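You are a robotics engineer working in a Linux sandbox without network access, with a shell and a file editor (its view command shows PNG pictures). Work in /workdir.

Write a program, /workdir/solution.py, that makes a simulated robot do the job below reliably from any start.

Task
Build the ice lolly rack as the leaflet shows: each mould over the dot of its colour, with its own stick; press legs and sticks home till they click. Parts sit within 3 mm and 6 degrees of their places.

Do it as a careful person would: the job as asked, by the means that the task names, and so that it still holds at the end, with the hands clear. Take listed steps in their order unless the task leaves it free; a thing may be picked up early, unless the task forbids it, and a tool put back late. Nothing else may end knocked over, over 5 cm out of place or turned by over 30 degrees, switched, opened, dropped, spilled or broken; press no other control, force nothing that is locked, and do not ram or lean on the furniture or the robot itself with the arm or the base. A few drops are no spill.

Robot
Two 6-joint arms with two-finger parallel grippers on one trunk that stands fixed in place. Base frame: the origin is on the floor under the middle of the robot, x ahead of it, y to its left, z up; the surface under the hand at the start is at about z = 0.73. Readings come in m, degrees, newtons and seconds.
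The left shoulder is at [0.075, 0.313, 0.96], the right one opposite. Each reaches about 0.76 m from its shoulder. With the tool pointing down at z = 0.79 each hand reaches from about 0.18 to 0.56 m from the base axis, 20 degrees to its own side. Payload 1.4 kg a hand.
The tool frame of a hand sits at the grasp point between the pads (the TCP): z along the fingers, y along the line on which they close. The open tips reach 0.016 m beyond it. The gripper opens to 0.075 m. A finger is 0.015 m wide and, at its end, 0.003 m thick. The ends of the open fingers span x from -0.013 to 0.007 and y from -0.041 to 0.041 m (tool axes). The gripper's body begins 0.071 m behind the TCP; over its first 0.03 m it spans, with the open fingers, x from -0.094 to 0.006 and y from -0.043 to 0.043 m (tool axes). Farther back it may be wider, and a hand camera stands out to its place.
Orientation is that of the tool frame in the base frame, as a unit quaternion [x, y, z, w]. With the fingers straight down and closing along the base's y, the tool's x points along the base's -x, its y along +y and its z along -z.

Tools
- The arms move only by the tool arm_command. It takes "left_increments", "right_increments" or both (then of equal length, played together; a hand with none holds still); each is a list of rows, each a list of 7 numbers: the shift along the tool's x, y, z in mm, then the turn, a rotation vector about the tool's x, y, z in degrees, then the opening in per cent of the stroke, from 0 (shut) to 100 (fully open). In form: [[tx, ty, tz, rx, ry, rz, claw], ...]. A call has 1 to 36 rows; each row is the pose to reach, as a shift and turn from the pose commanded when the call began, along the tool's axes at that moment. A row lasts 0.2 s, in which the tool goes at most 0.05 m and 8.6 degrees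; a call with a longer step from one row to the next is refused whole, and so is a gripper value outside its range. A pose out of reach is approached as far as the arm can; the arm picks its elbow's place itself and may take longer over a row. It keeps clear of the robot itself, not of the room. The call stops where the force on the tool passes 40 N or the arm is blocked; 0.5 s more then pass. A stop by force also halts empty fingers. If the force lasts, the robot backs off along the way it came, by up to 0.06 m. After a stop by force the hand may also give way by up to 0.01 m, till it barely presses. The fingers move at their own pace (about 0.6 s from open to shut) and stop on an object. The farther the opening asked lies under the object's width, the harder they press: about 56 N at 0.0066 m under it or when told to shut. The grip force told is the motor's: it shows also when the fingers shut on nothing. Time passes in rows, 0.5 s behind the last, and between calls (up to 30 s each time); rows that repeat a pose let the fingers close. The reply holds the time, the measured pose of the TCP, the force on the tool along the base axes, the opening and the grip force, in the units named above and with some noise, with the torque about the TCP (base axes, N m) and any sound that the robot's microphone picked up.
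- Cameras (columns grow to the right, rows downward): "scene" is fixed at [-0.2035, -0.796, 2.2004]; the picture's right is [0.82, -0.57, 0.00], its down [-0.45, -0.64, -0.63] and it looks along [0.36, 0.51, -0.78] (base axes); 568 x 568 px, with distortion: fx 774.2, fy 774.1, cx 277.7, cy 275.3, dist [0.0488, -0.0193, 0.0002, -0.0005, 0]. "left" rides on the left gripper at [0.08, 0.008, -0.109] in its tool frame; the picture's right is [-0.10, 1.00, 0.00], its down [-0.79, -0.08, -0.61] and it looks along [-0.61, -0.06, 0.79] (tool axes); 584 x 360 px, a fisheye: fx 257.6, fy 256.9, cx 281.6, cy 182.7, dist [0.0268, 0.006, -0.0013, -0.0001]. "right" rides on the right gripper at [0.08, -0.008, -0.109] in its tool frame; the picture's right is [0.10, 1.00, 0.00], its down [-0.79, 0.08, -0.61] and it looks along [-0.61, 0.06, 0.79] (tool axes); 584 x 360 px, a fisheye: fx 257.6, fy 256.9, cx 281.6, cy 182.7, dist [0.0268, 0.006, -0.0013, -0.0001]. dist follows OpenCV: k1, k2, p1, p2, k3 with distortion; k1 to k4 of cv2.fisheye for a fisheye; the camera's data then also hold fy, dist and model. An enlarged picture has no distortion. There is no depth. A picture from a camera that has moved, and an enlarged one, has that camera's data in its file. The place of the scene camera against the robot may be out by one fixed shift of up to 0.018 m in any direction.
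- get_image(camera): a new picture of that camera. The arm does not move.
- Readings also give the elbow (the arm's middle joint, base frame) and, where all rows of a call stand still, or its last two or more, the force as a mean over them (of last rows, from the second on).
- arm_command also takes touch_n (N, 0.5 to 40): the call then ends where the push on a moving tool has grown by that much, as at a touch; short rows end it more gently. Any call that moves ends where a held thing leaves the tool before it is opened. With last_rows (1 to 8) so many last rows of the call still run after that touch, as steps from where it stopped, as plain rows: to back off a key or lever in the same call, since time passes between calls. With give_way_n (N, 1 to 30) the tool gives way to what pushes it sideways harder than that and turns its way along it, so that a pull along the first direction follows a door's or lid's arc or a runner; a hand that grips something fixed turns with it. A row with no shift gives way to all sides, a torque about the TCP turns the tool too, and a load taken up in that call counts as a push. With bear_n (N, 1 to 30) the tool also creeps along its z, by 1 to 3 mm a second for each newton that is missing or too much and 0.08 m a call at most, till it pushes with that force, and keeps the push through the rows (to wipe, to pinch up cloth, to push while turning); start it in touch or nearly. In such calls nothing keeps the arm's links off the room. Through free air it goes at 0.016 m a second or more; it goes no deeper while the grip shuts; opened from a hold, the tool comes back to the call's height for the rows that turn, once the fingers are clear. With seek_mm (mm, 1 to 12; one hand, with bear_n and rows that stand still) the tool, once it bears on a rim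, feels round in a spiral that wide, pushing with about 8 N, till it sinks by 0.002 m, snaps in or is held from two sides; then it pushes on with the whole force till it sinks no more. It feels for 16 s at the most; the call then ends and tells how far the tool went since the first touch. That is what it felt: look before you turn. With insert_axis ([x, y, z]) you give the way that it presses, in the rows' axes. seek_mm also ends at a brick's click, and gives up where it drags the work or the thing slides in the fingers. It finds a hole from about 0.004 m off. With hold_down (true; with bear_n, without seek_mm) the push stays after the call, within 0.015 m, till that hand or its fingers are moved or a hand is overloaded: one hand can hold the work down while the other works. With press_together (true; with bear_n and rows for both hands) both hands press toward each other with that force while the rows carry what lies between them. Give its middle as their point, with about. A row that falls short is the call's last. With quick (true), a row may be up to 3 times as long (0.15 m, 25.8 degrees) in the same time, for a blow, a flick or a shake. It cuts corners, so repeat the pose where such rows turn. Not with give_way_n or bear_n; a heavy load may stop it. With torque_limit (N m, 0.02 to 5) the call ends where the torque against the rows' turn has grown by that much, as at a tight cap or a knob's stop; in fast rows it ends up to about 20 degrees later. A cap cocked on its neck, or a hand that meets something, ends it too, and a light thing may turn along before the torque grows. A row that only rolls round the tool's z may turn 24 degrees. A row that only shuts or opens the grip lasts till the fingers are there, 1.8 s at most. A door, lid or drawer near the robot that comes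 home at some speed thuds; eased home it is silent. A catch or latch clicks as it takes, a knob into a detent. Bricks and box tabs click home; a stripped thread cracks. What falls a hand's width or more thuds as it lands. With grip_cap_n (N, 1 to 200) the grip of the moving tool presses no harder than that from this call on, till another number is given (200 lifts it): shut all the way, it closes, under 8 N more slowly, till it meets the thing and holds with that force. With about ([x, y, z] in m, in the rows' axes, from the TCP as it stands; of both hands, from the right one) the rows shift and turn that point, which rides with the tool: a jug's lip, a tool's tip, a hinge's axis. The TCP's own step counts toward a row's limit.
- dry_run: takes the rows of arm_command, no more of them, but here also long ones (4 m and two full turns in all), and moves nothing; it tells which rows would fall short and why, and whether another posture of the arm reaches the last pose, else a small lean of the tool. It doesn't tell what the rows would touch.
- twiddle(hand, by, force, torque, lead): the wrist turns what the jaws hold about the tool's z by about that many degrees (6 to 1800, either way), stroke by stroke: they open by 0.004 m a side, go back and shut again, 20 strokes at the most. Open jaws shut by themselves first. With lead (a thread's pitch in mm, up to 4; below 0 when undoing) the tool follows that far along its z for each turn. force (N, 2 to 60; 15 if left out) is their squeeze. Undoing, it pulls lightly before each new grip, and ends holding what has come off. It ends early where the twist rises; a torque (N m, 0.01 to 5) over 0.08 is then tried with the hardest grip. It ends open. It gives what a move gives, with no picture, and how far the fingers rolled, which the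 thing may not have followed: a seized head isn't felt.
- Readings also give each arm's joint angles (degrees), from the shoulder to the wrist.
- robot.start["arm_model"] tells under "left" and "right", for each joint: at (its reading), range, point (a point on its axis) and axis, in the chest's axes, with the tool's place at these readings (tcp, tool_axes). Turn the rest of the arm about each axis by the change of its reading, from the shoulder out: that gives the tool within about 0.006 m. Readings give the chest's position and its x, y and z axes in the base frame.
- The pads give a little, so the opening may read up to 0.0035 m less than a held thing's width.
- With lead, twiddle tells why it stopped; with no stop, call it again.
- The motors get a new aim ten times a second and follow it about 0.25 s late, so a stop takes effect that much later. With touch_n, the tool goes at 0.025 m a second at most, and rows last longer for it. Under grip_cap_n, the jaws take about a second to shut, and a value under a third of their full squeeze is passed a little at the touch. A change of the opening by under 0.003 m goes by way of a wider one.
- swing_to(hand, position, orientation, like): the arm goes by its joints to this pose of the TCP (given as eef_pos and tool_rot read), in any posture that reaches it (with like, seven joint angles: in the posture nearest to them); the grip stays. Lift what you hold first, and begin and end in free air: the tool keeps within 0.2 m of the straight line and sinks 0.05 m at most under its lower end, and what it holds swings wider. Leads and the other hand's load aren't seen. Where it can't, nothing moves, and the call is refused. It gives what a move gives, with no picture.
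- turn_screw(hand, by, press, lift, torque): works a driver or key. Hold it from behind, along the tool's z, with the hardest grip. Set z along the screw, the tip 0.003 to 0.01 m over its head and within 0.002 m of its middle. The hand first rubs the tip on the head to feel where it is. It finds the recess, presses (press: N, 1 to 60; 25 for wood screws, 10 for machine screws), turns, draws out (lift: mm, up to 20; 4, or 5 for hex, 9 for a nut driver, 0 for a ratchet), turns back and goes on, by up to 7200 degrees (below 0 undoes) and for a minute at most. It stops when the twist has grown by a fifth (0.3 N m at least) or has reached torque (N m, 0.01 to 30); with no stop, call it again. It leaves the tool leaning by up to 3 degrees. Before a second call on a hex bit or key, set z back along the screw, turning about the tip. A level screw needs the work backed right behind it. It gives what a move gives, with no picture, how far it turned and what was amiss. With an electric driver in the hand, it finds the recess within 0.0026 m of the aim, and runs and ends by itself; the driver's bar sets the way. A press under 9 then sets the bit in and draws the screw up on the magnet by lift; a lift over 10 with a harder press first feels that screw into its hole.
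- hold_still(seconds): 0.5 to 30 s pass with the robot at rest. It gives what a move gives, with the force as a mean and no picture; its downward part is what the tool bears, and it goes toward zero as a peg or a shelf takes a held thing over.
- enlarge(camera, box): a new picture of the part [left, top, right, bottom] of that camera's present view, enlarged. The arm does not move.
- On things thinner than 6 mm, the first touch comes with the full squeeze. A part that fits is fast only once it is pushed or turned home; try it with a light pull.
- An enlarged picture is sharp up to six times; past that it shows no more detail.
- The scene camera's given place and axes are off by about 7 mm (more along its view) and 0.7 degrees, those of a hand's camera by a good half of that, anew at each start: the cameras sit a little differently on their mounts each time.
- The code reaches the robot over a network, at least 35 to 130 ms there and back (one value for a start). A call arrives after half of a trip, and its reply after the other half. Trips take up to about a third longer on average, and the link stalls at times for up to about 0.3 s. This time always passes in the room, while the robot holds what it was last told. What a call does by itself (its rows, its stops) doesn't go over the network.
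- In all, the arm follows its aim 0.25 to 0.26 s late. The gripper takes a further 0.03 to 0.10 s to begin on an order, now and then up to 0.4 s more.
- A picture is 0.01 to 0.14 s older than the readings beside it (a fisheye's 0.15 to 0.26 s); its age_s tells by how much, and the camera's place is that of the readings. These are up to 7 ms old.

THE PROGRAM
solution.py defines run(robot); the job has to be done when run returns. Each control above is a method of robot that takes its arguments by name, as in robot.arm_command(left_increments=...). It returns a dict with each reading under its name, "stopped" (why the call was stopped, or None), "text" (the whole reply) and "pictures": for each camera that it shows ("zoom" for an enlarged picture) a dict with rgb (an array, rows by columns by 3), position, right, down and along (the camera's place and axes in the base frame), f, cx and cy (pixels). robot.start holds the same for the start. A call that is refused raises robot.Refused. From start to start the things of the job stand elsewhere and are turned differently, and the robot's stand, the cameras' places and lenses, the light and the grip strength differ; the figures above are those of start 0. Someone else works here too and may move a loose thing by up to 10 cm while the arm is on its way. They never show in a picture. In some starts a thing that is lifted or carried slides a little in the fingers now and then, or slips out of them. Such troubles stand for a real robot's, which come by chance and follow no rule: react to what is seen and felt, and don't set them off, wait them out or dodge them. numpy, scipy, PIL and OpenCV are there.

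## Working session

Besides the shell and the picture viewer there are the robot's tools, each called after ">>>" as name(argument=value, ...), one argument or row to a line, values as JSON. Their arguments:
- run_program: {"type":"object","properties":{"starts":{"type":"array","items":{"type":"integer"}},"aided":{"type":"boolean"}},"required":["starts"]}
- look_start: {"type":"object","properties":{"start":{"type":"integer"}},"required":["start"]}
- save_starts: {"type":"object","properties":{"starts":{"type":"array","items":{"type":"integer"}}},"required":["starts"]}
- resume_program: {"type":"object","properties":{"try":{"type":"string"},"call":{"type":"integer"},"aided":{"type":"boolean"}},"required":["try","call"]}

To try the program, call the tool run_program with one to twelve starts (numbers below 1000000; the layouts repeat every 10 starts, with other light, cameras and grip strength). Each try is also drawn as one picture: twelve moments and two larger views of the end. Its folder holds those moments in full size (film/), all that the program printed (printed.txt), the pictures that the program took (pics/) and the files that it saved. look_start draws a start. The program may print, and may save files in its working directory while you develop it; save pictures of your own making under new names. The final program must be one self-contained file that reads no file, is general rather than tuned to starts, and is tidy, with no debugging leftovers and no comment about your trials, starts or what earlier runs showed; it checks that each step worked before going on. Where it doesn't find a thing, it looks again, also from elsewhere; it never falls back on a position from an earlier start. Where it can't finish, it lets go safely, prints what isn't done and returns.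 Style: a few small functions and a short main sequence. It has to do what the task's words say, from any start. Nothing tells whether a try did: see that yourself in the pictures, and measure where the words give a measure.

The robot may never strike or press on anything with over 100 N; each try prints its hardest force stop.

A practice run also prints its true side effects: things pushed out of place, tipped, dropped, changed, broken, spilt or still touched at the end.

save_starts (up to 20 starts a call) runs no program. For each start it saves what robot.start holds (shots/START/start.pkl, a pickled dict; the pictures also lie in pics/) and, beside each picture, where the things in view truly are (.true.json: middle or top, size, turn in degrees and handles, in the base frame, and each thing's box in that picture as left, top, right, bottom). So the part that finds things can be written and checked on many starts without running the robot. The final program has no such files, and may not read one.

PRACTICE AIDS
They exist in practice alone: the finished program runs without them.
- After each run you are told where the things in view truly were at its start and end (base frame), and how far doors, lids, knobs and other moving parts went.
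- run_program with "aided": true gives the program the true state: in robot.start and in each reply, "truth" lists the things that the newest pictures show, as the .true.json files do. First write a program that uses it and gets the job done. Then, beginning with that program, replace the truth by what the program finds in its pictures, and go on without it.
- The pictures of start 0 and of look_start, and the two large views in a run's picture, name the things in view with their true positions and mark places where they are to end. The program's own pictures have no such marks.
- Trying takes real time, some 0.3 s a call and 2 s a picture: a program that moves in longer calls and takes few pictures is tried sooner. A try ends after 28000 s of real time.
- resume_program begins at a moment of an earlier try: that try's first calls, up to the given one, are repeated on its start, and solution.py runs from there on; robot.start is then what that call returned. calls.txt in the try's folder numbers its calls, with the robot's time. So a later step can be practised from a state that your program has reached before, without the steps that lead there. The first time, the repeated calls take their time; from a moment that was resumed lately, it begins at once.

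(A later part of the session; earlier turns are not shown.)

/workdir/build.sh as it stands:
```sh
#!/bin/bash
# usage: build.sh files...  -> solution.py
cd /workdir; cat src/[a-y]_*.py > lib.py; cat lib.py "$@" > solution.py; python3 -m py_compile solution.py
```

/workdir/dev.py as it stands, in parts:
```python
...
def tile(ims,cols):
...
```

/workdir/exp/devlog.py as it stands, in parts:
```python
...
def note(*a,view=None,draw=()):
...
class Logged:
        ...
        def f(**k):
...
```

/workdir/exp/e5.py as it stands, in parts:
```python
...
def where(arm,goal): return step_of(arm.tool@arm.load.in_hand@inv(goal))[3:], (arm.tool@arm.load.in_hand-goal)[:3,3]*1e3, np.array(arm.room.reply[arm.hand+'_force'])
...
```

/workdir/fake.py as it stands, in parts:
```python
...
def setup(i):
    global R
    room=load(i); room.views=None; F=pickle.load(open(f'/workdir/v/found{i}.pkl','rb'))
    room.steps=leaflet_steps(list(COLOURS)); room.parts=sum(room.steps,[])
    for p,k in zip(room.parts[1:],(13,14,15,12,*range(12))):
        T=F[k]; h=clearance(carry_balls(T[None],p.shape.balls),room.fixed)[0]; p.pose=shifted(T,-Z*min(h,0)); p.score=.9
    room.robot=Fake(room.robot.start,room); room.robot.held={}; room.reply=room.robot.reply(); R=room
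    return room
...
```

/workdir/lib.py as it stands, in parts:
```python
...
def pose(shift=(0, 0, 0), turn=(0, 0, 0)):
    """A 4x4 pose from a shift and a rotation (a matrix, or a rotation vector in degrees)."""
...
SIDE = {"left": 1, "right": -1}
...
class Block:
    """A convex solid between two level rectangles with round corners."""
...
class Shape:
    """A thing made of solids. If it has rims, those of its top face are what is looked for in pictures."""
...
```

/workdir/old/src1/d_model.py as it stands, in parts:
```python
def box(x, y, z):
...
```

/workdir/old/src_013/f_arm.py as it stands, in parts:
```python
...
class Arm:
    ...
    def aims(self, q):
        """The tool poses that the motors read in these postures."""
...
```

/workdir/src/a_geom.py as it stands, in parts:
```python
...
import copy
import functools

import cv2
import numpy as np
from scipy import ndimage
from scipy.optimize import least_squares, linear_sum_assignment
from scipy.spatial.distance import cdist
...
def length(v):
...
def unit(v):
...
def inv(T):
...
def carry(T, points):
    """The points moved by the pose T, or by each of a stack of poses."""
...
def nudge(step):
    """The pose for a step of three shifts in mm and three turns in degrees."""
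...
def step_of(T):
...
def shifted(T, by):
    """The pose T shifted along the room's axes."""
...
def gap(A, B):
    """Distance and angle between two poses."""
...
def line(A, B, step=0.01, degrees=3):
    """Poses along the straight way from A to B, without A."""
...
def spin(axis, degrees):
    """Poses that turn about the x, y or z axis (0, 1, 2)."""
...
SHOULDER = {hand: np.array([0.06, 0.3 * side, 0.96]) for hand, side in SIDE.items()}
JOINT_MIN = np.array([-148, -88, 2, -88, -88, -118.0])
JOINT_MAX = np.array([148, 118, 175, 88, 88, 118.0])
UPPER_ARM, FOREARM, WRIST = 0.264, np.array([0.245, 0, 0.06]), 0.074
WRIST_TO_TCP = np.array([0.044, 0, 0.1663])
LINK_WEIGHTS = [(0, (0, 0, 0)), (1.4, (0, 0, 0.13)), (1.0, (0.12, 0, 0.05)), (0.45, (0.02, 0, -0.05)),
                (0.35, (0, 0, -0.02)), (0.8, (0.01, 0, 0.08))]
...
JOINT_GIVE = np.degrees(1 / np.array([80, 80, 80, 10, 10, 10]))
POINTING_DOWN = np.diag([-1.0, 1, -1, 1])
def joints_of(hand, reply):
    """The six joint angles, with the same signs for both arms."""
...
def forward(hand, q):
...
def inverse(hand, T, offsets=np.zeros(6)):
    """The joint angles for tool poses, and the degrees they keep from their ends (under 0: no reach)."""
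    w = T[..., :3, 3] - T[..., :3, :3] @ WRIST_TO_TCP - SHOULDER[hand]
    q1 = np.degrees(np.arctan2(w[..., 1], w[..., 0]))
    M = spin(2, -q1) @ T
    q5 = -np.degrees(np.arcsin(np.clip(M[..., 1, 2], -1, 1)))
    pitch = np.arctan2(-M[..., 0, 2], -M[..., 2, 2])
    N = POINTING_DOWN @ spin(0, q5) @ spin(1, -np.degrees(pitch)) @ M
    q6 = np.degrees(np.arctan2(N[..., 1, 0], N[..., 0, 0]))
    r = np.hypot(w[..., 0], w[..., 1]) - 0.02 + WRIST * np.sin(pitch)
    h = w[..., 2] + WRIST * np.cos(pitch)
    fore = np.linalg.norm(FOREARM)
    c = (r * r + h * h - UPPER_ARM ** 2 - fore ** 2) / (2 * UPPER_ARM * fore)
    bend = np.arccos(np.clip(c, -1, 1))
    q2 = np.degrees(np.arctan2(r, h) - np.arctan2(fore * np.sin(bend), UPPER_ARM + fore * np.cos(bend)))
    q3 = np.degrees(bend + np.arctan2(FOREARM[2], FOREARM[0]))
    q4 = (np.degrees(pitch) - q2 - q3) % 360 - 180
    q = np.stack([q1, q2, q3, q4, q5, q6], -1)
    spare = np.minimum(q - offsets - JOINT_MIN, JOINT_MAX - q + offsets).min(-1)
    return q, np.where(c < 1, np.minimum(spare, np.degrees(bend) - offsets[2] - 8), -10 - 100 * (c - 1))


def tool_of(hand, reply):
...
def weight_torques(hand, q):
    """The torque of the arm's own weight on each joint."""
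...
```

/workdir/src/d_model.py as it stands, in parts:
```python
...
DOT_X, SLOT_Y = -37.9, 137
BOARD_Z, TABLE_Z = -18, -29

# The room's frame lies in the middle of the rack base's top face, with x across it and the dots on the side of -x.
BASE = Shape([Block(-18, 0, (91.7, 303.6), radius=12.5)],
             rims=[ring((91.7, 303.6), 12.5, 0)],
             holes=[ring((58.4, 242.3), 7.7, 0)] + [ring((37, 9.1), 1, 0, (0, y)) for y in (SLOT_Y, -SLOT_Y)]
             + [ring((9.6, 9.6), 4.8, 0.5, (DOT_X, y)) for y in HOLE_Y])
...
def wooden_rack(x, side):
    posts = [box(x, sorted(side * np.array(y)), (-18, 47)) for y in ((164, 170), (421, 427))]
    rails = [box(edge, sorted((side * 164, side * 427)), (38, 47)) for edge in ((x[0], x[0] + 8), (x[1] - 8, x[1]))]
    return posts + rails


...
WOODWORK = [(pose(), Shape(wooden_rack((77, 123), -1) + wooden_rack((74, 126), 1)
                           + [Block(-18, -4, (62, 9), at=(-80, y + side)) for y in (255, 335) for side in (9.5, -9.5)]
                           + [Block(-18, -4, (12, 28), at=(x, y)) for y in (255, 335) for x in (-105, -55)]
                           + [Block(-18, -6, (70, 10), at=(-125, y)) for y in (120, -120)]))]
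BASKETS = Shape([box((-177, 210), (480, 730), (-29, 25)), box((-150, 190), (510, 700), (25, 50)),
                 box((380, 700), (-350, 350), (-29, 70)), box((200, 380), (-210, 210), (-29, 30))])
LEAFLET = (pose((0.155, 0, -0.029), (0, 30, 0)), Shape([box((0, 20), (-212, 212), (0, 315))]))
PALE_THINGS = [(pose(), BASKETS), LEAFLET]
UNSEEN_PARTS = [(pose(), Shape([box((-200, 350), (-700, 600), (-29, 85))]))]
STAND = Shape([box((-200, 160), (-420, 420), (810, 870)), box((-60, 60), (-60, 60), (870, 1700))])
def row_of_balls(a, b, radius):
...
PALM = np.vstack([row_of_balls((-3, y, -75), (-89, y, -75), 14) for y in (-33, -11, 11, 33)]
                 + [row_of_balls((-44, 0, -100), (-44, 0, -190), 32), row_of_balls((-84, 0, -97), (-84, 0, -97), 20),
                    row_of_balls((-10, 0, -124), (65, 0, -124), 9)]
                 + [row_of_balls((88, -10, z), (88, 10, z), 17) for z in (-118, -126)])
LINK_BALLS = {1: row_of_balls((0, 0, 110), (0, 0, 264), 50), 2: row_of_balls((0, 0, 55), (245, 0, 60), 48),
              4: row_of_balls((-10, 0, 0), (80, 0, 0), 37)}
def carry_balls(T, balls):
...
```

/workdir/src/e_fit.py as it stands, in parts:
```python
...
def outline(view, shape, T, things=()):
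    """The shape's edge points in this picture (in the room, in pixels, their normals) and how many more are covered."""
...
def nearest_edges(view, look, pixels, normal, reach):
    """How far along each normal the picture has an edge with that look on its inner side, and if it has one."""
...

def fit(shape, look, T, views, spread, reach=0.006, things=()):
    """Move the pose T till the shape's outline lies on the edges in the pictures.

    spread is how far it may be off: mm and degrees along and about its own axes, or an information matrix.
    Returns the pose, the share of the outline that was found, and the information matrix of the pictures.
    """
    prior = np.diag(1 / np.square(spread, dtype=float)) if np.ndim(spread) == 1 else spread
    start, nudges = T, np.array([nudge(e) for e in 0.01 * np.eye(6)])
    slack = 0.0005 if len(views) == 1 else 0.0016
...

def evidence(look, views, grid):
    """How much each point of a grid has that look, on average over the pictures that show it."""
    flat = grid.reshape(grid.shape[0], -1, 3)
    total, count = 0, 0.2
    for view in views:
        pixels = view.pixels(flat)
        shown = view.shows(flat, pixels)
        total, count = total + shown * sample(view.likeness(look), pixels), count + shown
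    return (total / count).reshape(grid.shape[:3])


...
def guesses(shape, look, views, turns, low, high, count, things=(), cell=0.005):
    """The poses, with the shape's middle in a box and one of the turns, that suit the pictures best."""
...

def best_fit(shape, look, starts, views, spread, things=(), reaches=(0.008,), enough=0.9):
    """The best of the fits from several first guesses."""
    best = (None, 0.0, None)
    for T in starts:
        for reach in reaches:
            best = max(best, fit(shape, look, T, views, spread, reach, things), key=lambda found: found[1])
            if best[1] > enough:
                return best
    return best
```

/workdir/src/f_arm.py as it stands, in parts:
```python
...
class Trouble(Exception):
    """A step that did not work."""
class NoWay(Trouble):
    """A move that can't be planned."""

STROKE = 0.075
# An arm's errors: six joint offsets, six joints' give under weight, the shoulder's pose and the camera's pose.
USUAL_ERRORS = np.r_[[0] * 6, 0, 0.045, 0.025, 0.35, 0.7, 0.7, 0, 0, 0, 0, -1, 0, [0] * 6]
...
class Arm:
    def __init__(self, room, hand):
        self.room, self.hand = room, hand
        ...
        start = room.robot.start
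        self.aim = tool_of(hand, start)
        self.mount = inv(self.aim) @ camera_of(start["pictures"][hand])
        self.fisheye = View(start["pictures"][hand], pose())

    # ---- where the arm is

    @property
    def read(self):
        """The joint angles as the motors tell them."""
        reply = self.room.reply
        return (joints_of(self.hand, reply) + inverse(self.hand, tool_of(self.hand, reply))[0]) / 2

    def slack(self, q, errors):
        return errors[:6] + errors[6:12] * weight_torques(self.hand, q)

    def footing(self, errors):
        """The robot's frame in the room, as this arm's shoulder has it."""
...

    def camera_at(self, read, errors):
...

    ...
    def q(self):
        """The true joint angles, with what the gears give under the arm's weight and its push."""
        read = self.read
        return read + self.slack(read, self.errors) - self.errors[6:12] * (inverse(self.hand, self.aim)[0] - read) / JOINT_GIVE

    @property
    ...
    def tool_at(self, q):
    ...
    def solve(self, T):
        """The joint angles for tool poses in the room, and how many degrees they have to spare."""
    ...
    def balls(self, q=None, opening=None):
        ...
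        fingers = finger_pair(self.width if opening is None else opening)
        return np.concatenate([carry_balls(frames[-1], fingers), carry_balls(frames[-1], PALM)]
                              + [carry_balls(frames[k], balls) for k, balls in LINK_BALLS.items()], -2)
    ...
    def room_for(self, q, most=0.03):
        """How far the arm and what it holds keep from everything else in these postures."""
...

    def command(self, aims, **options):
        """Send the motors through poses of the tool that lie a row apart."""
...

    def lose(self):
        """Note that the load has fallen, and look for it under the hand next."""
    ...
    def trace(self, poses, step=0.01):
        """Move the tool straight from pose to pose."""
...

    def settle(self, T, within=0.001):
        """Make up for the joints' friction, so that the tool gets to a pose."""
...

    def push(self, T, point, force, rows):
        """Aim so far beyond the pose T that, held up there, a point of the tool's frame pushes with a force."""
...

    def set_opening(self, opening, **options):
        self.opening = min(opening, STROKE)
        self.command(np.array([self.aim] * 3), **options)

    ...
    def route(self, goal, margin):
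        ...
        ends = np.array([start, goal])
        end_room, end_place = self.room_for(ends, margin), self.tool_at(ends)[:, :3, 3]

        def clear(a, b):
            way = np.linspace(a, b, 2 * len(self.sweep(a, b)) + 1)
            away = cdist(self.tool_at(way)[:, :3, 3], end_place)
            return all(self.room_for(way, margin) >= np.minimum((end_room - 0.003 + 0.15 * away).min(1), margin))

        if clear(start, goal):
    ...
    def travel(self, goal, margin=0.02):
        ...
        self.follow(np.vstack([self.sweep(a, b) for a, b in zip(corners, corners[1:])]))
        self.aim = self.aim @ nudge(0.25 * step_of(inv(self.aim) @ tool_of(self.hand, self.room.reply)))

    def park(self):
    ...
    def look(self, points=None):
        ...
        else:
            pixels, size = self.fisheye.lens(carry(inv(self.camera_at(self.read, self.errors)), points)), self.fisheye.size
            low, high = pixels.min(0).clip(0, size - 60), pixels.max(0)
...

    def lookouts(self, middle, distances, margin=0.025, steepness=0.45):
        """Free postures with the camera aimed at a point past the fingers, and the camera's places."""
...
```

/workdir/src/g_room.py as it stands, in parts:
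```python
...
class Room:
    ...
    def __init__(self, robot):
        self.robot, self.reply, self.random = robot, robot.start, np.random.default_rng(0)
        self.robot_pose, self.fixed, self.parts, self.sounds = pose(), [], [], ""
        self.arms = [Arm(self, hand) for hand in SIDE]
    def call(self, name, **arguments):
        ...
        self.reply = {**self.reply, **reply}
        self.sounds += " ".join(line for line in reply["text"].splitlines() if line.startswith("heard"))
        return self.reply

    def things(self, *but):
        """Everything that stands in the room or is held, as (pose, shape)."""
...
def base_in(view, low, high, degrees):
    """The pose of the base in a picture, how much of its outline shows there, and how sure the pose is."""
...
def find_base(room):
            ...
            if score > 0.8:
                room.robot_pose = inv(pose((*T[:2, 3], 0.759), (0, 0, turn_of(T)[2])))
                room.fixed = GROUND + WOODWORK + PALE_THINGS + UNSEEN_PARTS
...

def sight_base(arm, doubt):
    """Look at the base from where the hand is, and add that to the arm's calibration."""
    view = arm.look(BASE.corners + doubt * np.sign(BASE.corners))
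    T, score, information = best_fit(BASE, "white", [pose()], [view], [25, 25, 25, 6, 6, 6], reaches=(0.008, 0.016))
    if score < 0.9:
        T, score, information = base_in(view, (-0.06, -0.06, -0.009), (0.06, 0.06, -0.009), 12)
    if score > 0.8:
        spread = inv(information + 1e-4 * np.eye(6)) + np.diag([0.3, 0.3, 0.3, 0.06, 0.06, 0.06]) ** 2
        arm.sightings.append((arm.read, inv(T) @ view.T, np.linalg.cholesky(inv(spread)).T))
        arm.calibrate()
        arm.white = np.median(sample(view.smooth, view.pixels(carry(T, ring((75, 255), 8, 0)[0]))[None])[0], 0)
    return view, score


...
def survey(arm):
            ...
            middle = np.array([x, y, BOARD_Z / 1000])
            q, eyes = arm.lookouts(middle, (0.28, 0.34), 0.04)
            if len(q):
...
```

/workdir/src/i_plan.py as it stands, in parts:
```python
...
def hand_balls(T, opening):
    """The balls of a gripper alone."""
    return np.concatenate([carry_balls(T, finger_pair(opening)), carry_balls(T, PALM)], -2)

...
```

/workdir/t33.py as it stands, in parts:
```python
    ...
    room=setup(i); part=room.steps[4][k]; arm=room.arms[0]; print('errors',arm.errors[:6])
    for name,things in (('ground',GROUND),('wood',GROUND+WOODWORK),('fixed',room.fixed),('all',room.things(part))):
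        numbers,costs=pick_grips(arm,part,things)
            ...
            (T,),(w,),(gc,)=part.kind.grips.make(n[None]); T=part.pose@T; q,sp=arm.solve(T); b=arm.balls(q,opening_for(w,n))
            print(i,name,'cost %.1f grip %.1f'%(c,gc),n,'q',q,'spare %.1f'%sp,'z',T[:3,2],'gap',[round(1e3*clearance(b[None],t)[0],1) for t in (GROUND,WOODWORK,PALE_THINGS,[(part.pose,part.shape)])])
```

View /workdir/v/a.jpg

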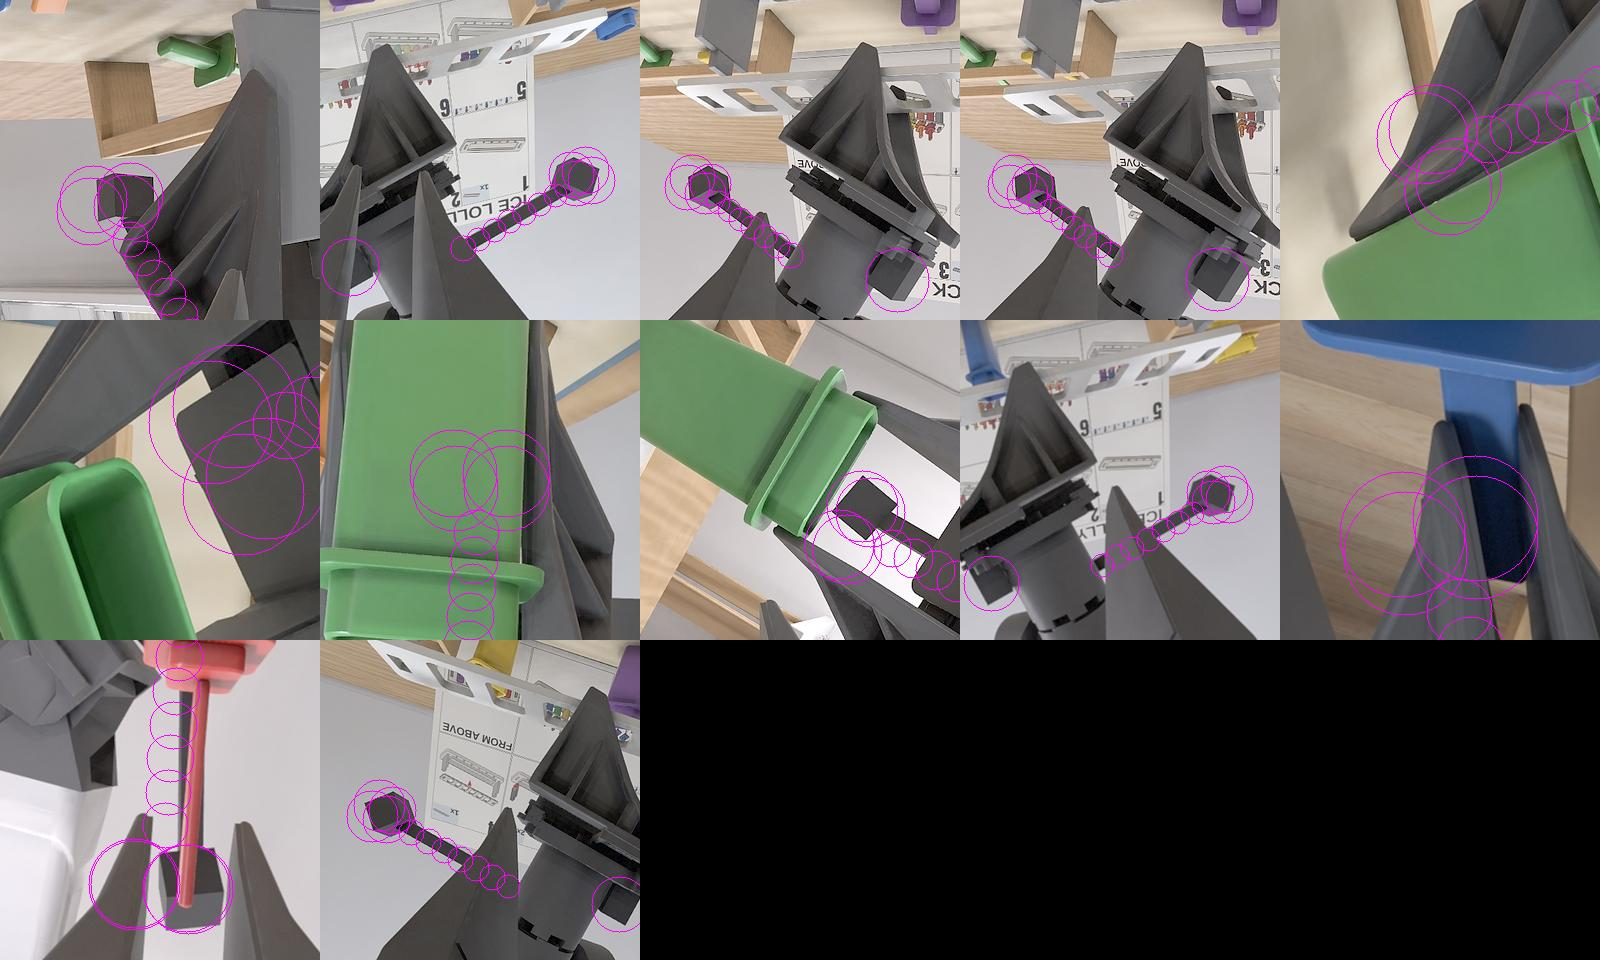

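```bash
cd /workdir; cp -r src old/src_019; python3 - <<'EOF'
import re
p='src/d_model.py'; s=open(p).read()
s=s.replace("BOARD_Z, TABLE_Z = -18, -29","BOARD_Z, TABLE_Z = -17, -28")
s=s.replace("BASE = Shape([Block(-18, 0,","BASE = Shape([Block(-17, 0,")
s=s.replace("sorted(side * np.array(y)), (-18, 47))","sorted(side * np.array(y)), (BOARD_Z, 48))").replace("side * 427)), (38, 47))","side * 427)), (39, 48))")
s=s.replace("Block(-18, -4, (62, 9)","Block(BOARD_Z, -3, (62, 9)").replace("Block(-18, -4, (12, 28)","Block(BOARD_Z, -3, (12, 28)").replace("Block(-18, -6, (70, 10)","Block(BOARD_Z, -5, (70, 10)")
s=s.replace("""BASKETS = Shape([box((-177, 210), (480, 730), (-29, 25)), box((-150, 190), (510, 700), (25, 50)),
                 box((380, 700), (-350, 350), (-29, 70)), box((200, 380), (-210, 210), (-29, 30))])
LEAFLET = (pose((0.155, 0, -0.029), (0, 30, 0)), Shape([box((0, 20), (-212, 212), (0, 315))]))""",
"""BASKETS = Shape([Block(TABLE_Z, 31, (360, 226), (386, 250), 14, (12, 602)), box((-150, 190), (510, 700), (31, 50)),
                 box((380, 700), (-350, 350), (TABLE_Z, 70)), box((200, 380), (-210, 210), (TABLE_Z, 30))])
LEAFLET = (pose((0.16, 0, TABLE_Z / 1000), (0, 30, 0)), Shape([box((0, 15), (-212, 212), (0, 315))]))""")
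s=s.replace("(-700, 600), (-29, 85))","(-700, 600), (TABLE_Z, 85))")
s=s.replace("""                 + [row_of_balls((-44, 0, -100), (-44, 0, -190), 32), row_of_balls((-84, 0, -97), (-84, 0, -97), 20),
                    row_of_balls((-10, 0, -124), (65, 0, -124), 9)]
                 + [row_of_balls((88, -10, z), (88, 10, z), 17) for z in (-118, -126)])
""","""                 + [row_of_balls((-44, 0, -100), (-44, 0, -190), 32), row_of_balls((-84, 0, -97), (-84, 0, -97), 20)])
CAMERA = {hand: np.vstack([row_of_balls((-10, 0, -124), (70, 7 * side, -124), 8), [(0.088, 0.009 * side, -0.121, 0.018)]])
          for hand, side in SIDE.items()}
""")
open(p,'w').write(s)
p='src/f_arm.py'; s=open(p).read()
s=s.replace("carry_balls(frames[-1], PALM)]","carry_balls(frames[-1], np.vstack([PALM, CAMERA[self.hand]]))]")
open(p,'w').write(s)
p='src/i_plan.py'; s=open(p).read()
s=s.replace('"""The balls of a gripper alone."""','"""The balls of either gripper alone."""').replace("carry_balls(T, PALM)], -2)","carry_balls(T, np.vstack([PALM, *CAMERA.values()]))], -2)")
open(p,'w').write(s)
EOF
sed -i "s/T=F\[k\]; h=/T=shifted(F[k],.001*Z); h=/" fake.py; ./build.sh; sed -i "s/(('ground',GROUND),('wood',GROUND+WOODWORK),('fixed',room.fixed),('all',room.things(part)))/(('fixed',room.fixed),('fixed',room.fixed),('fixed',room.fixed))/; s/\[:3\]:/[:2]:/; s/round(1e3\*clearance(b\[None\],t)\[0\],1)/round(1e3*float(clearance(b[None],t)[0]),1)/" t33.py;  OMP_NUM_THREADS=1 python3 t33.py
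```

```text
errors [-0.01 -0.27  0.4  -3.15  0.54 -0.18]
1 fixed cost 1.3 grip 0.2 [  1.     1.     1.02 -21.37 318.01  -6.13  -4.81] q [ 7.65 85.72 28.17 21.86 28.31 18.73] spare 6.0 z [ 0.68 -0.38 -0.63] gap [5.6, 3.6, 4.8, 6.2]
1 fixed cost 2.1 grip 1.0 [  1.     1.    11.03   0.8  322.37  -6.87   2.45] q [ 6.34 85.42 29.3  15.67 28.26 22.15] spare 7.1 z [ 0.73 -0.38 -0.57] gap [11.7, 2.9, 8.0, 6.6]
1 fixed cost 1.6 grip 0.6 [  1.     1.     4.78 -25.71 316.65  -7.92 -13.71] q [ 7.93 85.11 28.08 23.24 26.32 10.47] spare 5.9 z [ 0.68 -0.34 -0.64] gap [6.1, 3.8, 15.9, 6.6]
1 fixed cost 1.6 grip 1.1 [  1.     1.    12.95 -27.63 312.78 -11.73  -7.13] q [ 6.14 82.39 29.79 25.77 20.07 17.11] spare 7.6 z [ 0.67 -0.26 -0.69] gap [18.4, 6.6, 9.5, 6.6]
1 fixed cost 1.2 grip 0.4 [  1.     1.     5.65 -21.12 318.59  -6.5   -9.02] q [ 7.96 84.97 29.14 20.99 28.42 14.33] spare 7.0 z [ 0.69 -0.37 -0.62] gap [8.6, 4.7, 10.2, 6.4]
1 fixed cost 1.4 grip 0.5 [  1.     1.    10.06 -25.72 315.51  -9.73  -5.01] q [ 6.77 81.16 34.3  20.9  23.41 18.57] spare 12.1 z [ 0.69 -0.31 -0.66] gap [15.5, 3.1, 5.8, 5.9]
errors [-0.07 -0.22  0.4  -2.07  0.48 -1.57]
8 fixed cost 2.4 grip 1.5 [  1.     1.    12.88 -10.9  331.78  -4.66  21.69] q [  4.07  86.89  28.59   9.35 -12.23  15.87] spare 6.4 z [ 0.79  0.28 -0.55] gap [10.2, 4.9, 4.2, 6.6]
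8 fixed cost 2.8 grip 1.6 [  1.     1.    11.81  -8.1  333.33  -5.92  24.81] q [  3.47  87.79  28.46   7.21 -14.14  18.83] spare 6.3 z [ 0.8   0.3  -0.53] gap [6.9, 3.1, 4.6, 6.1]
8 fixed cost 2.9 grip 1.5 [  1.     1.    11.99 -10.99 331.34  -4.2   23.17] q [  4.11  87.44  27.42  10.36 -11.7   17.32] spare 5.3 z [ 0.79  0.27 -0.56] gap [8.8, 6.7, 2.6, 6.6]
8 fixed cost 4.5 grip 1.5 [  1.     1.    14.08 -12.65 329.61   1.23  15.12] q [ 6.31 85.63 28.93 11.71 -4.35 10.45] spare 6.8 z [ 0.8   0.17 -0.58] gap [16.5, 14.9, 1.0, 7.2]
8 fixed cost 3.0 grip 2.2 [  1.     1.    14.1   -0.81 336.55  -6.27  23.32] q [  3.48  88.36  29.33   2.51 -14.8   17.82] spare 7.2 z [ 0.82  0.31 -0.48] gap [7.1, 4.3, 7.4, 6.3]
8 fixed cost 12.5 grip 1.5 [  1.     1.     0.85 -68.67 320.69 -14.17  12.96] q [  1.47  77.81  41.53  18.7  -22.16   3.37] spare 19.4 z [ 0.61  0.4  -0.68] gap [4.9, -0.0, 0.4, 8.7]
```

```bash
cd /workdir; python3 - <<'EOF'
p='src/a_geom.py'; s=open(p).read()
s=s.replace("JOINT_MAX = np.array([148, 118, 175, 88, 88, 118.0])","JOINT_MAX = np.array([148, 118, 160, 88, 88, 118.0])")
s=s.replace("WRIST_TO_TCP = np.array([0.044, 0, 0.1663])\n","WRIST_TO_TCP, TCP_TO_CAMERA = np.array([0.044, 0, 0.1663]), np.array([0.088, 0, -0.121])\n")
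s=s.replace("""    spare = np.minimum(q - offsets - JOINT_MIN, JOINT_MAX - q + offsets).min(-1)
    return q, np.where(c < 1, np.minimum(spare, np.degrees(bend) - offsets[2] - 8), -10 - 100 * (c - 1))
""","""    camera = (spin(1, -q2) @ pose((-0.02, 0, 0)) @ spin(2, -q1) @ shifted(T, -SHOULDER[hand]) @ (*TCP_TO_CAMERA, 1))[..., :3]
    from_upper_arm = length(camera - camera.clip((0, 0, -0.07), (0, 0, UPPER_ARM)))
    spare = np.min([np.minimum(q - offsets - JOINT_MIN, JOINT_MAX - q + offsets).min(-1),
                    np.degrees(bend) - offsets[2] - 8, (from_upper_arm - 0.07) / 0.003], 0)
    return q, np.where(c < 1, spare, -10 - 100 * (c - 1))
""")
open(p,'w').write(s)

p='src/d_model.py'; s=open(p).read()
s=s.replace("[(0.088, 0.009 * side, -0.121, 0.018)]","[(*TCP_TO_CAMERA + 0.009 * side * Y, 0.018)]")
open(p,'w').write(s)

p='src/e_fit.py'; s=open(p).read()
a=s.index("def fit("); b=s.index("def evidence(")
s=s[:a]+'''class Match(NamedTuple):
    """A pose, the share of the outline that pictures show there, and its covariance in mm and degrees."""
    pose: np.ndarray
    score: float
    doubt: np.ndarray = np.eye(6) * 1e4

    def blur(self, points):
        """How unsure the worst of some points in the room is."""
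        moves = (carry(self.pose @ SMALL_STEPS @ inv(self.pose), points) - points) / 0.01
        return np.sqrt(np.einsum("ipk,ij,jpk->p", moves, self.doubt, moves).max())


SMALL_STEPS = np.array([nudge(step) for step in 0.01 * np.eye(6)])
CAMERA_DOUBT, OUTLINE_DOUBT = 0.0006, 0.0007


def fit(shape, look, T, views, spread, reach=0.006, things=()):
    """Move the pose T till the shape's outline lies on the edges in the pictures, each of which may shift a little.

    spread is how far it may be off: mm and degrees along and about its own axes, or a covariance.
    """
    scales = np.array([view.f[0] / length(carry(T, shape.middle) - view.T[:3, 3]) for view in views])
    prior = block_diag(inv(np.diag(np.square(spread, dtype=float)) if np.ndim(spread) == 1 else spread),
                       np.diag(np.repeat(CAMERA_DOUBT * scales, 2) ** -2))
    start, shifts = T, np.zeros((len(views), 2))
    for width in (reach, reach, reach / 2, reach / 2, reach / 4, reach / 4, 0, 0):
        rows, seen, met = [], 0, 0
        for view, scale, shift, which in zip(views, scales, shifts, np.eye(len(views))):
            points, pixels, normal, covered = outline(view, shape, T, things)
            seen += len(points) + 0.2 * covered
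            if len(points) < 10:
                continue
            span = int(np.clip(max(width, 2 * OUTLINE_DOUBT) * scale, 3, 60))
            offset, found = nearest_edges(view, look, pixels + shift, normal, span)
            slope = ((view.pixels(carry(T @ SMALL_STEPS @ inv(T), points)) - pixels) * normal).sum(2).T / 0.01
            noise = np.full(len(offset), max(span / 4, 0.6))
            rows.append(np.c_[slope, np.kron(which, normal), offset, noise][found])
            met += (found & (np.abs(offset) < max(1.0, OUTLINE_DOUBT * scale))).sum()
        if sum(map(len, rows)) < 10:
            return Match(start, 0.0)
        J, miss, noise = np.split(np.vstack(rows), [-2, -1], axis=1)
        drift, step = np.r_[step_of(inv(start) @ T), shifts.ravel()], np.zeros(len(prior))
        for _ in range(5):
            weight = 0.15 / (noise ** 2 + (miss - J @ step[:, None]) ** 2)
            doubt = inv(J.T @ (J * weight) + prior)
            step = doubt @ ((J * weight * miss).sum(0) - prior @ drift)
        T, shifts = T @ nudge(step[:6]), shifts + step[6:].reshape(-1, 2)
    return Match(T, met / seen, doubt[:6, :6])


'''+s[b:]
a=s.index("def best_fit(")
s=s[:a]+'''def best_fit(shape, look, starts, views, spread, things=(), reaches=(0.008,), enough=0.9):
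    """The best of the fits from several first guesses."""
    best = Match(None, -1.0)
    for T in starts:
        for reach in reaches:
            best = better(best, fit(shape, look, T, views, spread, reach, things))
            if best.score > enough:
                return best
    return best


def better(first, second):
    return second if second.score > first.score else first
'''
open(p,'w').write(s)
p='src/a_geom.py'; s=open(p).read()
s=s.replace("import functools\n","import functools\nfrom itertools import islice\nfrom typing import NamedTuple\n").replace("from scipy.optimize","from scipy.linalg import block_diag\nfrom scipy.optimize")
open(p,'w').write(s)
EOF
cat > /tmp/edit_arm.py <<'EOF'
p='/workdir/src/f_arm.py'; s=open(p).read()
s=s.replace("STROKE = 0.075\n","STROKE, PLAY = 0.075, 0.1\n")
s=s.replace("""        self.aim = tool_of(hand, start)
""","""        self.aim, self.swivel = tool_of(hand, start), joints_of(hand, start)[0]
""")
s=s.replace('''    def slack(self, q, errors):
        return errors[:6] + errors[6:12] * weight_torques(self.hand, q)
''','''    @property
    def geared(self):
        """The angles read, but for the first joint, which trails its motor by the play of its gear."""
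        return np.r_[self.swivel, self.read[1:]]

    def slack(self, q, errors):
        """What the joints' errors, their give and their play add to the angles."""
        torques = weight_torques(self.hand, q)
        return errors[:6] + errors[6:12] * torques + PLAY * np.tanh(torques / 0.05) * (0, 0, 0, 1, 1, 0)
''')
s=s.replace('''        read = self.read
        return read + self.slack(read, self.errors) - self.errors[6:12] * (inverse(self.hand, self.aim)[0] - read) / JOINT_GIVE
''','''        read = self.read
        return self.geared + self.slack(read, self.errors) - self.errors[6:12] * (inverse(self.hand, self.aim)[0] - read) / JOINT_GIVE
''')
a=s.index("    def command("); b=s.index("    def lose(")
s=s[:a]+'''    def command(self, aims):
        """Send the motors through poses of the tool that lie a row apart."""
        claw = 100 * np.clip(self.opening / STROKE, 0, 1)
        for k in range(0, len(aims), 18):
            rows = [[round(float(value), 3) for value in (*row, claw)] for row in step_of(inv(self.aim) @ aims[k:k + 18])]
            reply = self.room.call("arm_command", **{self.hand + "_increments": rows})
            self.aim = self.aim @ nudge(rows[-1][:6])
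            way, end = inverse(self.hand, aims[k:k + 18])[0][:, 0], self.read[0]
            for angle in (*way[np.abs(way - end) > 0.5], end):
                self.swivel = np.clip(self.swivel, angle - PLAY, angle + PLAY)
            if reply["stopped"] or "out of reach" in reply["text"]:
                note("STOPPED", self.hand, reply["stopped"], self.width)
                self.take_aim()
                if self.load and self.opening == 0 and self.width < 0.001:
                    self.lose()
                raise Trouble(f"the {self.hand} arm was stopped: {reply['stopped']}") if reply["stopped"] else NoWay(
                    f"the {self.hand} arm falls short")

    def take_aim(self):
        """Count the next moves from where the arm is, so that it keeps the lag that it has."""
        self.aim = tool_of(self.hand, self.room.reply)

'''+s[b:]
a=s.index("    def settle("); b=s.index("    def push(")
s=s[:a]+'''    def settle(self, T, within):
        """Make up for the joints' friction, so that the tool gets to a pose. Tells if nothing is in its way."""
        for _ in range(4):
            if gap(self.tool, T)[0] > 0.006:
                return False
            self.take_aim()
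            if gap(self.tool, T)[0] < within:
                break
            self.trace([T])
        return True

'''+s[b:]
s=s.replace('''    def set_opening(self, opening, **options):
        self.opening = min(opening, STROKE)
        self.command(np.array([self.aim] * 3), **options)''','''    def set_opening(self, opening):
        self.opening = min(opening, STROKE)
        self.command(np.array([self.aim] * 3))''')
s=s.replace('''            away = cdist(self.tool_at(way)[:, :3, 3], end_place)
            return all(self.room_for(way, margin) >= np.minimum((end_room - 0.003 + 0.15 * away).min(1), margin))
''','''            poses = self.tool_at(way)
            least = np.minimum((end_room - 0.003 + 0.15 * cdist(poses[:, :3, 3], end_place)).min(1), margin)
            return self.solve(poses)[1].min() > min(end_spare - 0.5, 2) and all(self.room_for(way, margin) >= least)
''')
s=s.replace('''        end_room, end_place = self.room_for(ends, margin), self.tool_at(ends)[:, :3, 3]
''','''        end_room, end_place = self.room_for(ends, margin), self.tool_at(ends)[:, :3, 3]
        end_spare = self.solve(self.tool_at(ends))[1].min()
''')
s=s.replace('''        self.aim = self.aim @ nudge(0.25 * step_of(inv(self.aim) @ tool_of(self.hand, self.room.reply)))
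''','''        if gap(self.tool, self.tool_at(goal))[0] > 0.015:
            raise Trouble(f"something holds the {self.hand} arm back")
        self.take_aim()
''')
s=s.replace("self.camera_at(self.read, self.errors)","self.camera_at(self.geared, self.errors)")
a=s.index("    def lookouts(")
s=s[:a]+'''    def lookouts(self, middle, distances, margin, steepness, stray=0.0):
        """Free postures with the camera aimed at a point past the fingers, and the camera's places.

        stray is how far to the sides of the picture the point may be.
        """
        random, turns = self.room.random, np.tile(ANY_TURNS, (3, 1, 1))
        sight = unit(CLEAR_SIGHT + stray * random.uniform(-1, 1, (len(turns), 3)) * (0.3, 1, 0))
        sight = (turns[:, :3, :3] @ sight[..., None])[..., 0]
        turns, sight = (column[sight[:, 2] < -steepness] for column in (turns, sight))
        eyes = middle - sight * random.uniform(*distances, (len(turns), 1))
        q, spare = self.solve(shifted(turns, eyes - turns[:, :3, :3] @ self.mount[:3, 3]))
        keep = random.permutation(np.flatnonzero(spare > 6))[:600]
        keep = keep[self.room_for(q[keep], margin) >= margin] if len(keep) else keep
        return q[keep], eyes[keep]


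ANY_TURNS = np.array([pose(turn=R) for R in Rotation.random(9000, 1).as_matrix()])
CLEAR_SIGHT = unit(np.array([-0.28, 0, 1]))
'''
open(p,'w').write(s)

p='/workdir/src/g_room.py'; s=open(p).read()
s=s.replace('''self.parts, self.sounds = pose(), [], [], ""''','''self.parts, self.clicks = pose(), [], [], 0''')
s=s.replace('''        self.sounds += " ".join(line for line in reply["text"].splitlines() if line.startswith("heard"))
''','''        heard = " ".join(line for line in reply["text"].splitlines() if line.startswith("heard"))
        self.clicks += heard.count("snap") - heard.count("pop")
''')
s=s.replace('''    def things(self, *but):''','''    @property
    def missing_clicks(self):
        """How many of the parts in place have not clicked, or have popped out again."""
        return sum(part.done and part.kind.clicks for part in self.parts) - self.clicks

    def things(self, *but):''')
s=s.replace("(*T[:2, 3], 0.759)","(*T[:2, 3], 0.758)")
s=s.replace('''    T, score, information = best_fit(BASE''','''    T, score, doubt = best_fit(BASE''').replace('''        T, score, information = base_in(view, (-0.06''','''        T, score, doubt = base_in(view, (-0.06''')
s=s.replace("def sight_base(arm, doubt):","def sight_base(arm, wider):").replace("BASE.corners + doubt *","BASE.corners + wider *")
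s=s.replace('''        spread = inv(information + 1e-4 * np.eye(6)) + np.diag([0.3, 0.3, 0.3, 0.06, 0.06, 0.06]) ** 2
        arm.sightings.append((arm.read, inv(T) @ view.T, np.linalg.cholesky(inv(spread)).T))''','''        doubt = doubt + np.diag([0, 0, 0.2, 0.05, 0.05, 0.05]) ** 2
        arm.sightings.append((arm.geared, inv(T) @ view.T, np.linalg.cholesky(inv(doubt)).T))''')
s=s.replace("    return view, score\n","")
s=s.replace("arm.lookouts(middle, (0.28, 0.34), 0.04)","arm.lookouts(middle, (0.28, 0.34), 0.04, 0.45)")
open(p,'w').write(s)
EOF
python3 /tmp/edit_arm.py; ./build.sh; python3 - <<'EOF'
import sys; sys.path.insert(0,'/workdir')
from dev import *
for hand,q in (('left',[60.3,4.7,147.6,72.8,65.1,-7.1]),('left',[-4.9,-30.3,142.5,41.3,39.9,1.4]),('left',[29.1,.9,131.1,64.6,58.8,5.1]),('left',[55,-20,100,80,0,0])): print(inverse(hand,forward(hand,np.array(q))))
for x,y in ((0.33, 0.0), (0.3, 0.15), (0.25, -0.1)):
    for t,z in ((-8,1.02),(-15,1.02),(-20,1.02),(-15,1.0)): print(x,y,t,z,*inverse('left',pose((x,y,z))@spin(1,t)@POINTING_DOWN))
EOF
```

```text
(array([ 60.3,   4.7, 147.6,  72.8,  65.1,  -7.1]), array(-4.22))
(array([ -4.9, -30.3, 142.5,  41.3,  39.9,   1.4]), array(-2.15))
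(array([ 29.1,   0.9, 131.1,  64.6,  58.8,   5.1]), array(1.93))
(array([ 55., -20., 100.,  80.,   0.,   0.]), array(8.))
0.33 0.0 -8 1.02 [-45.93  35.95  46.72  91.74  -5.74 -45.65] -3.7415959620257127
0.33 0.0 -15 1.02 [-48.07  29.32  57.22  83.31 -11.1  -47.08] 4.690537655775529
0.33 0.0 -20 1.02 [-49.69  25.24  63.69  77.82 -15.12 -47.93] 10.178584922995071
0.33 0.0 -15 1.0 [-48.07  27.83  64.17  77.85 -11.1  -47.08] 10.153488248935503
0.3 0.15 -8 1.02 [-29.94   4.94  89.41  78.71  -3.98 -29.7 ] 9.29354055664868
0.3 0.15 -15 1.02 [-32.06  -0.62  95.21  72.62  -7.9  -31.18] 15.383969166675996
0.3 0.15 -20 1.02 [-33.75  -4.49  99.37  68.29 -10.95 -32.13] 19.712839806208308
0.3 0.15 -15 1.0 [-32.06  -1.14 100.3   68.05  -7.9  -31.18] 19.952688826371343
0.25 -0.1 -8 1.02 [-62.25  54.5   13.76 107.99  -7.08 -62.02] -16.574467918868933
0.25 -0.1 -15 1.02 [-64.66  49.22  22.69 101.55 -13.53 -63.88] -13.545859854171226
0.25 -0.1 -20 1.02 [-66.43  42.68  35.1   93.94 -18.27 -65.1 ] -5.936450473903676
0.25 -0.1 -15 1.0 [-64.66  42.74  39.72  91.   -13.53 -63.88] -2.9998159304674346
```

```bash
cd /workdir; git status 2>/dev/null | head -3; grep -n "def take_aim\|def geared\|missing_clicks\|class Match\|from_upper_arm" src/*.py; sed -n '/^def find_base/,/^def sight_base/p' src/g_room.py
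```

```text
src/a_geom.py:150:    from_upper_arm = length(camera - camera.clip((0, 0, -0.07), (0, 0, UPPER_ARM)))
src/a_geom.py:152:                    np.degrees(bend) - offsets[2] - 8, (from_upper_arm - 0.07) / 0.003], 0)
src/e_fit.py:35:class Match(NamedTuple):
src/f_arm.py:38:    def geared(self):
src/f_arm.py:130:    def take_aim(self):
src/g_room.py:24:    def missing_clicks(self):
def find_base(room):
    """Put the room's frame on the base, looking from several places if need be."""
    room.fixed = [(pose(), Shape([box((0, 1000), (-1000, 1000), (600, 860))]))]
    for x, y in ((0.33, 0.0), (0.3, 0.15), (0.25, -0.1)):
        for arm in room.arms:
            arm.other.park()
            arm.travel(arm.solve(pose((x, y * SIDE[arm.hand], 1.02)) @ spin(1, -8) @ POINTING_DOWN)[0])
            T, score, _ = base_in(arm.look(), (0.25, -0.3, 0.75), (0.65, 0.3, 0.75), 45)
            if score > 0.8:
                room.robot_pose = inv(pose((*T[:2, 3], 0.758), (0, 0, turn_of(T)[2])))
                room.fixed = GROUND + WOODWORK + PALE_THINGS + UNSEEN_PARTS
                return
    raise Trouble("the rack's base is not to be seen")


def sight_base(arm, wider):
```

```bash
cd /workdir && ls && ls src exp && wc -l src/*.py && cat build.sh
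```

```text
__pycache__
build.sh
dev.py
dev2.py
exp
fake.py
lg.sh
lib.py
mont.py
old
pics
rp.py
runs
shots
solution.py
src
start0
t1.py
t10.py
t11.py
t12.py
t13.py
t14.py
t15.py
t16.py
t17.py
t18.py
t19.py
t2.py
t20.py
t21.py
t22.py
t23.py
t24.py
t25.py
t26.py
t27.py
t28.py
t29.py
t3.py
t30.py
t31.py
t32.py
t33.py
t34.py
t35.py
t36.py
t4.py
t5.py
t6.py
t7.py
t8.py
t9.py
v
exp:
devlog.py
e1.py
e10.py
e2.py
e3.py
e4.py
e5.py
e6.py
e7.py
e8.py
e9.py
none.py

src:
a_geom.py
b_view.py
c_shape.py
d_model.py
e_fit.py
f_arm.py
g_room.py
h_find.py
i_plan.py
j_parts.py
k_moves.py
l_place.py
m_main.py
  174 src/a_geom.py
   95 src/b_view.py
  158 src/c_shape.py
   78 src/d_model.py
  154 src/e_fit.py
  258 src/f_arm.py
  114 src/g_room.py
  121 src/h_find.py
  168 src/i_plan.py
   46 src/j_parts.py
  176 src/k_moves.py
  130 src/l_place.py
   86 src/m_main.py
 1758 total
#!/bin/bash
# usage: build.sh files...  -> solution.py
cd /workdir; cat src/[a-y]_*.py > lib.py; cat lib.py "$@" > solution.py; python3 -m py_compile solution.py
```

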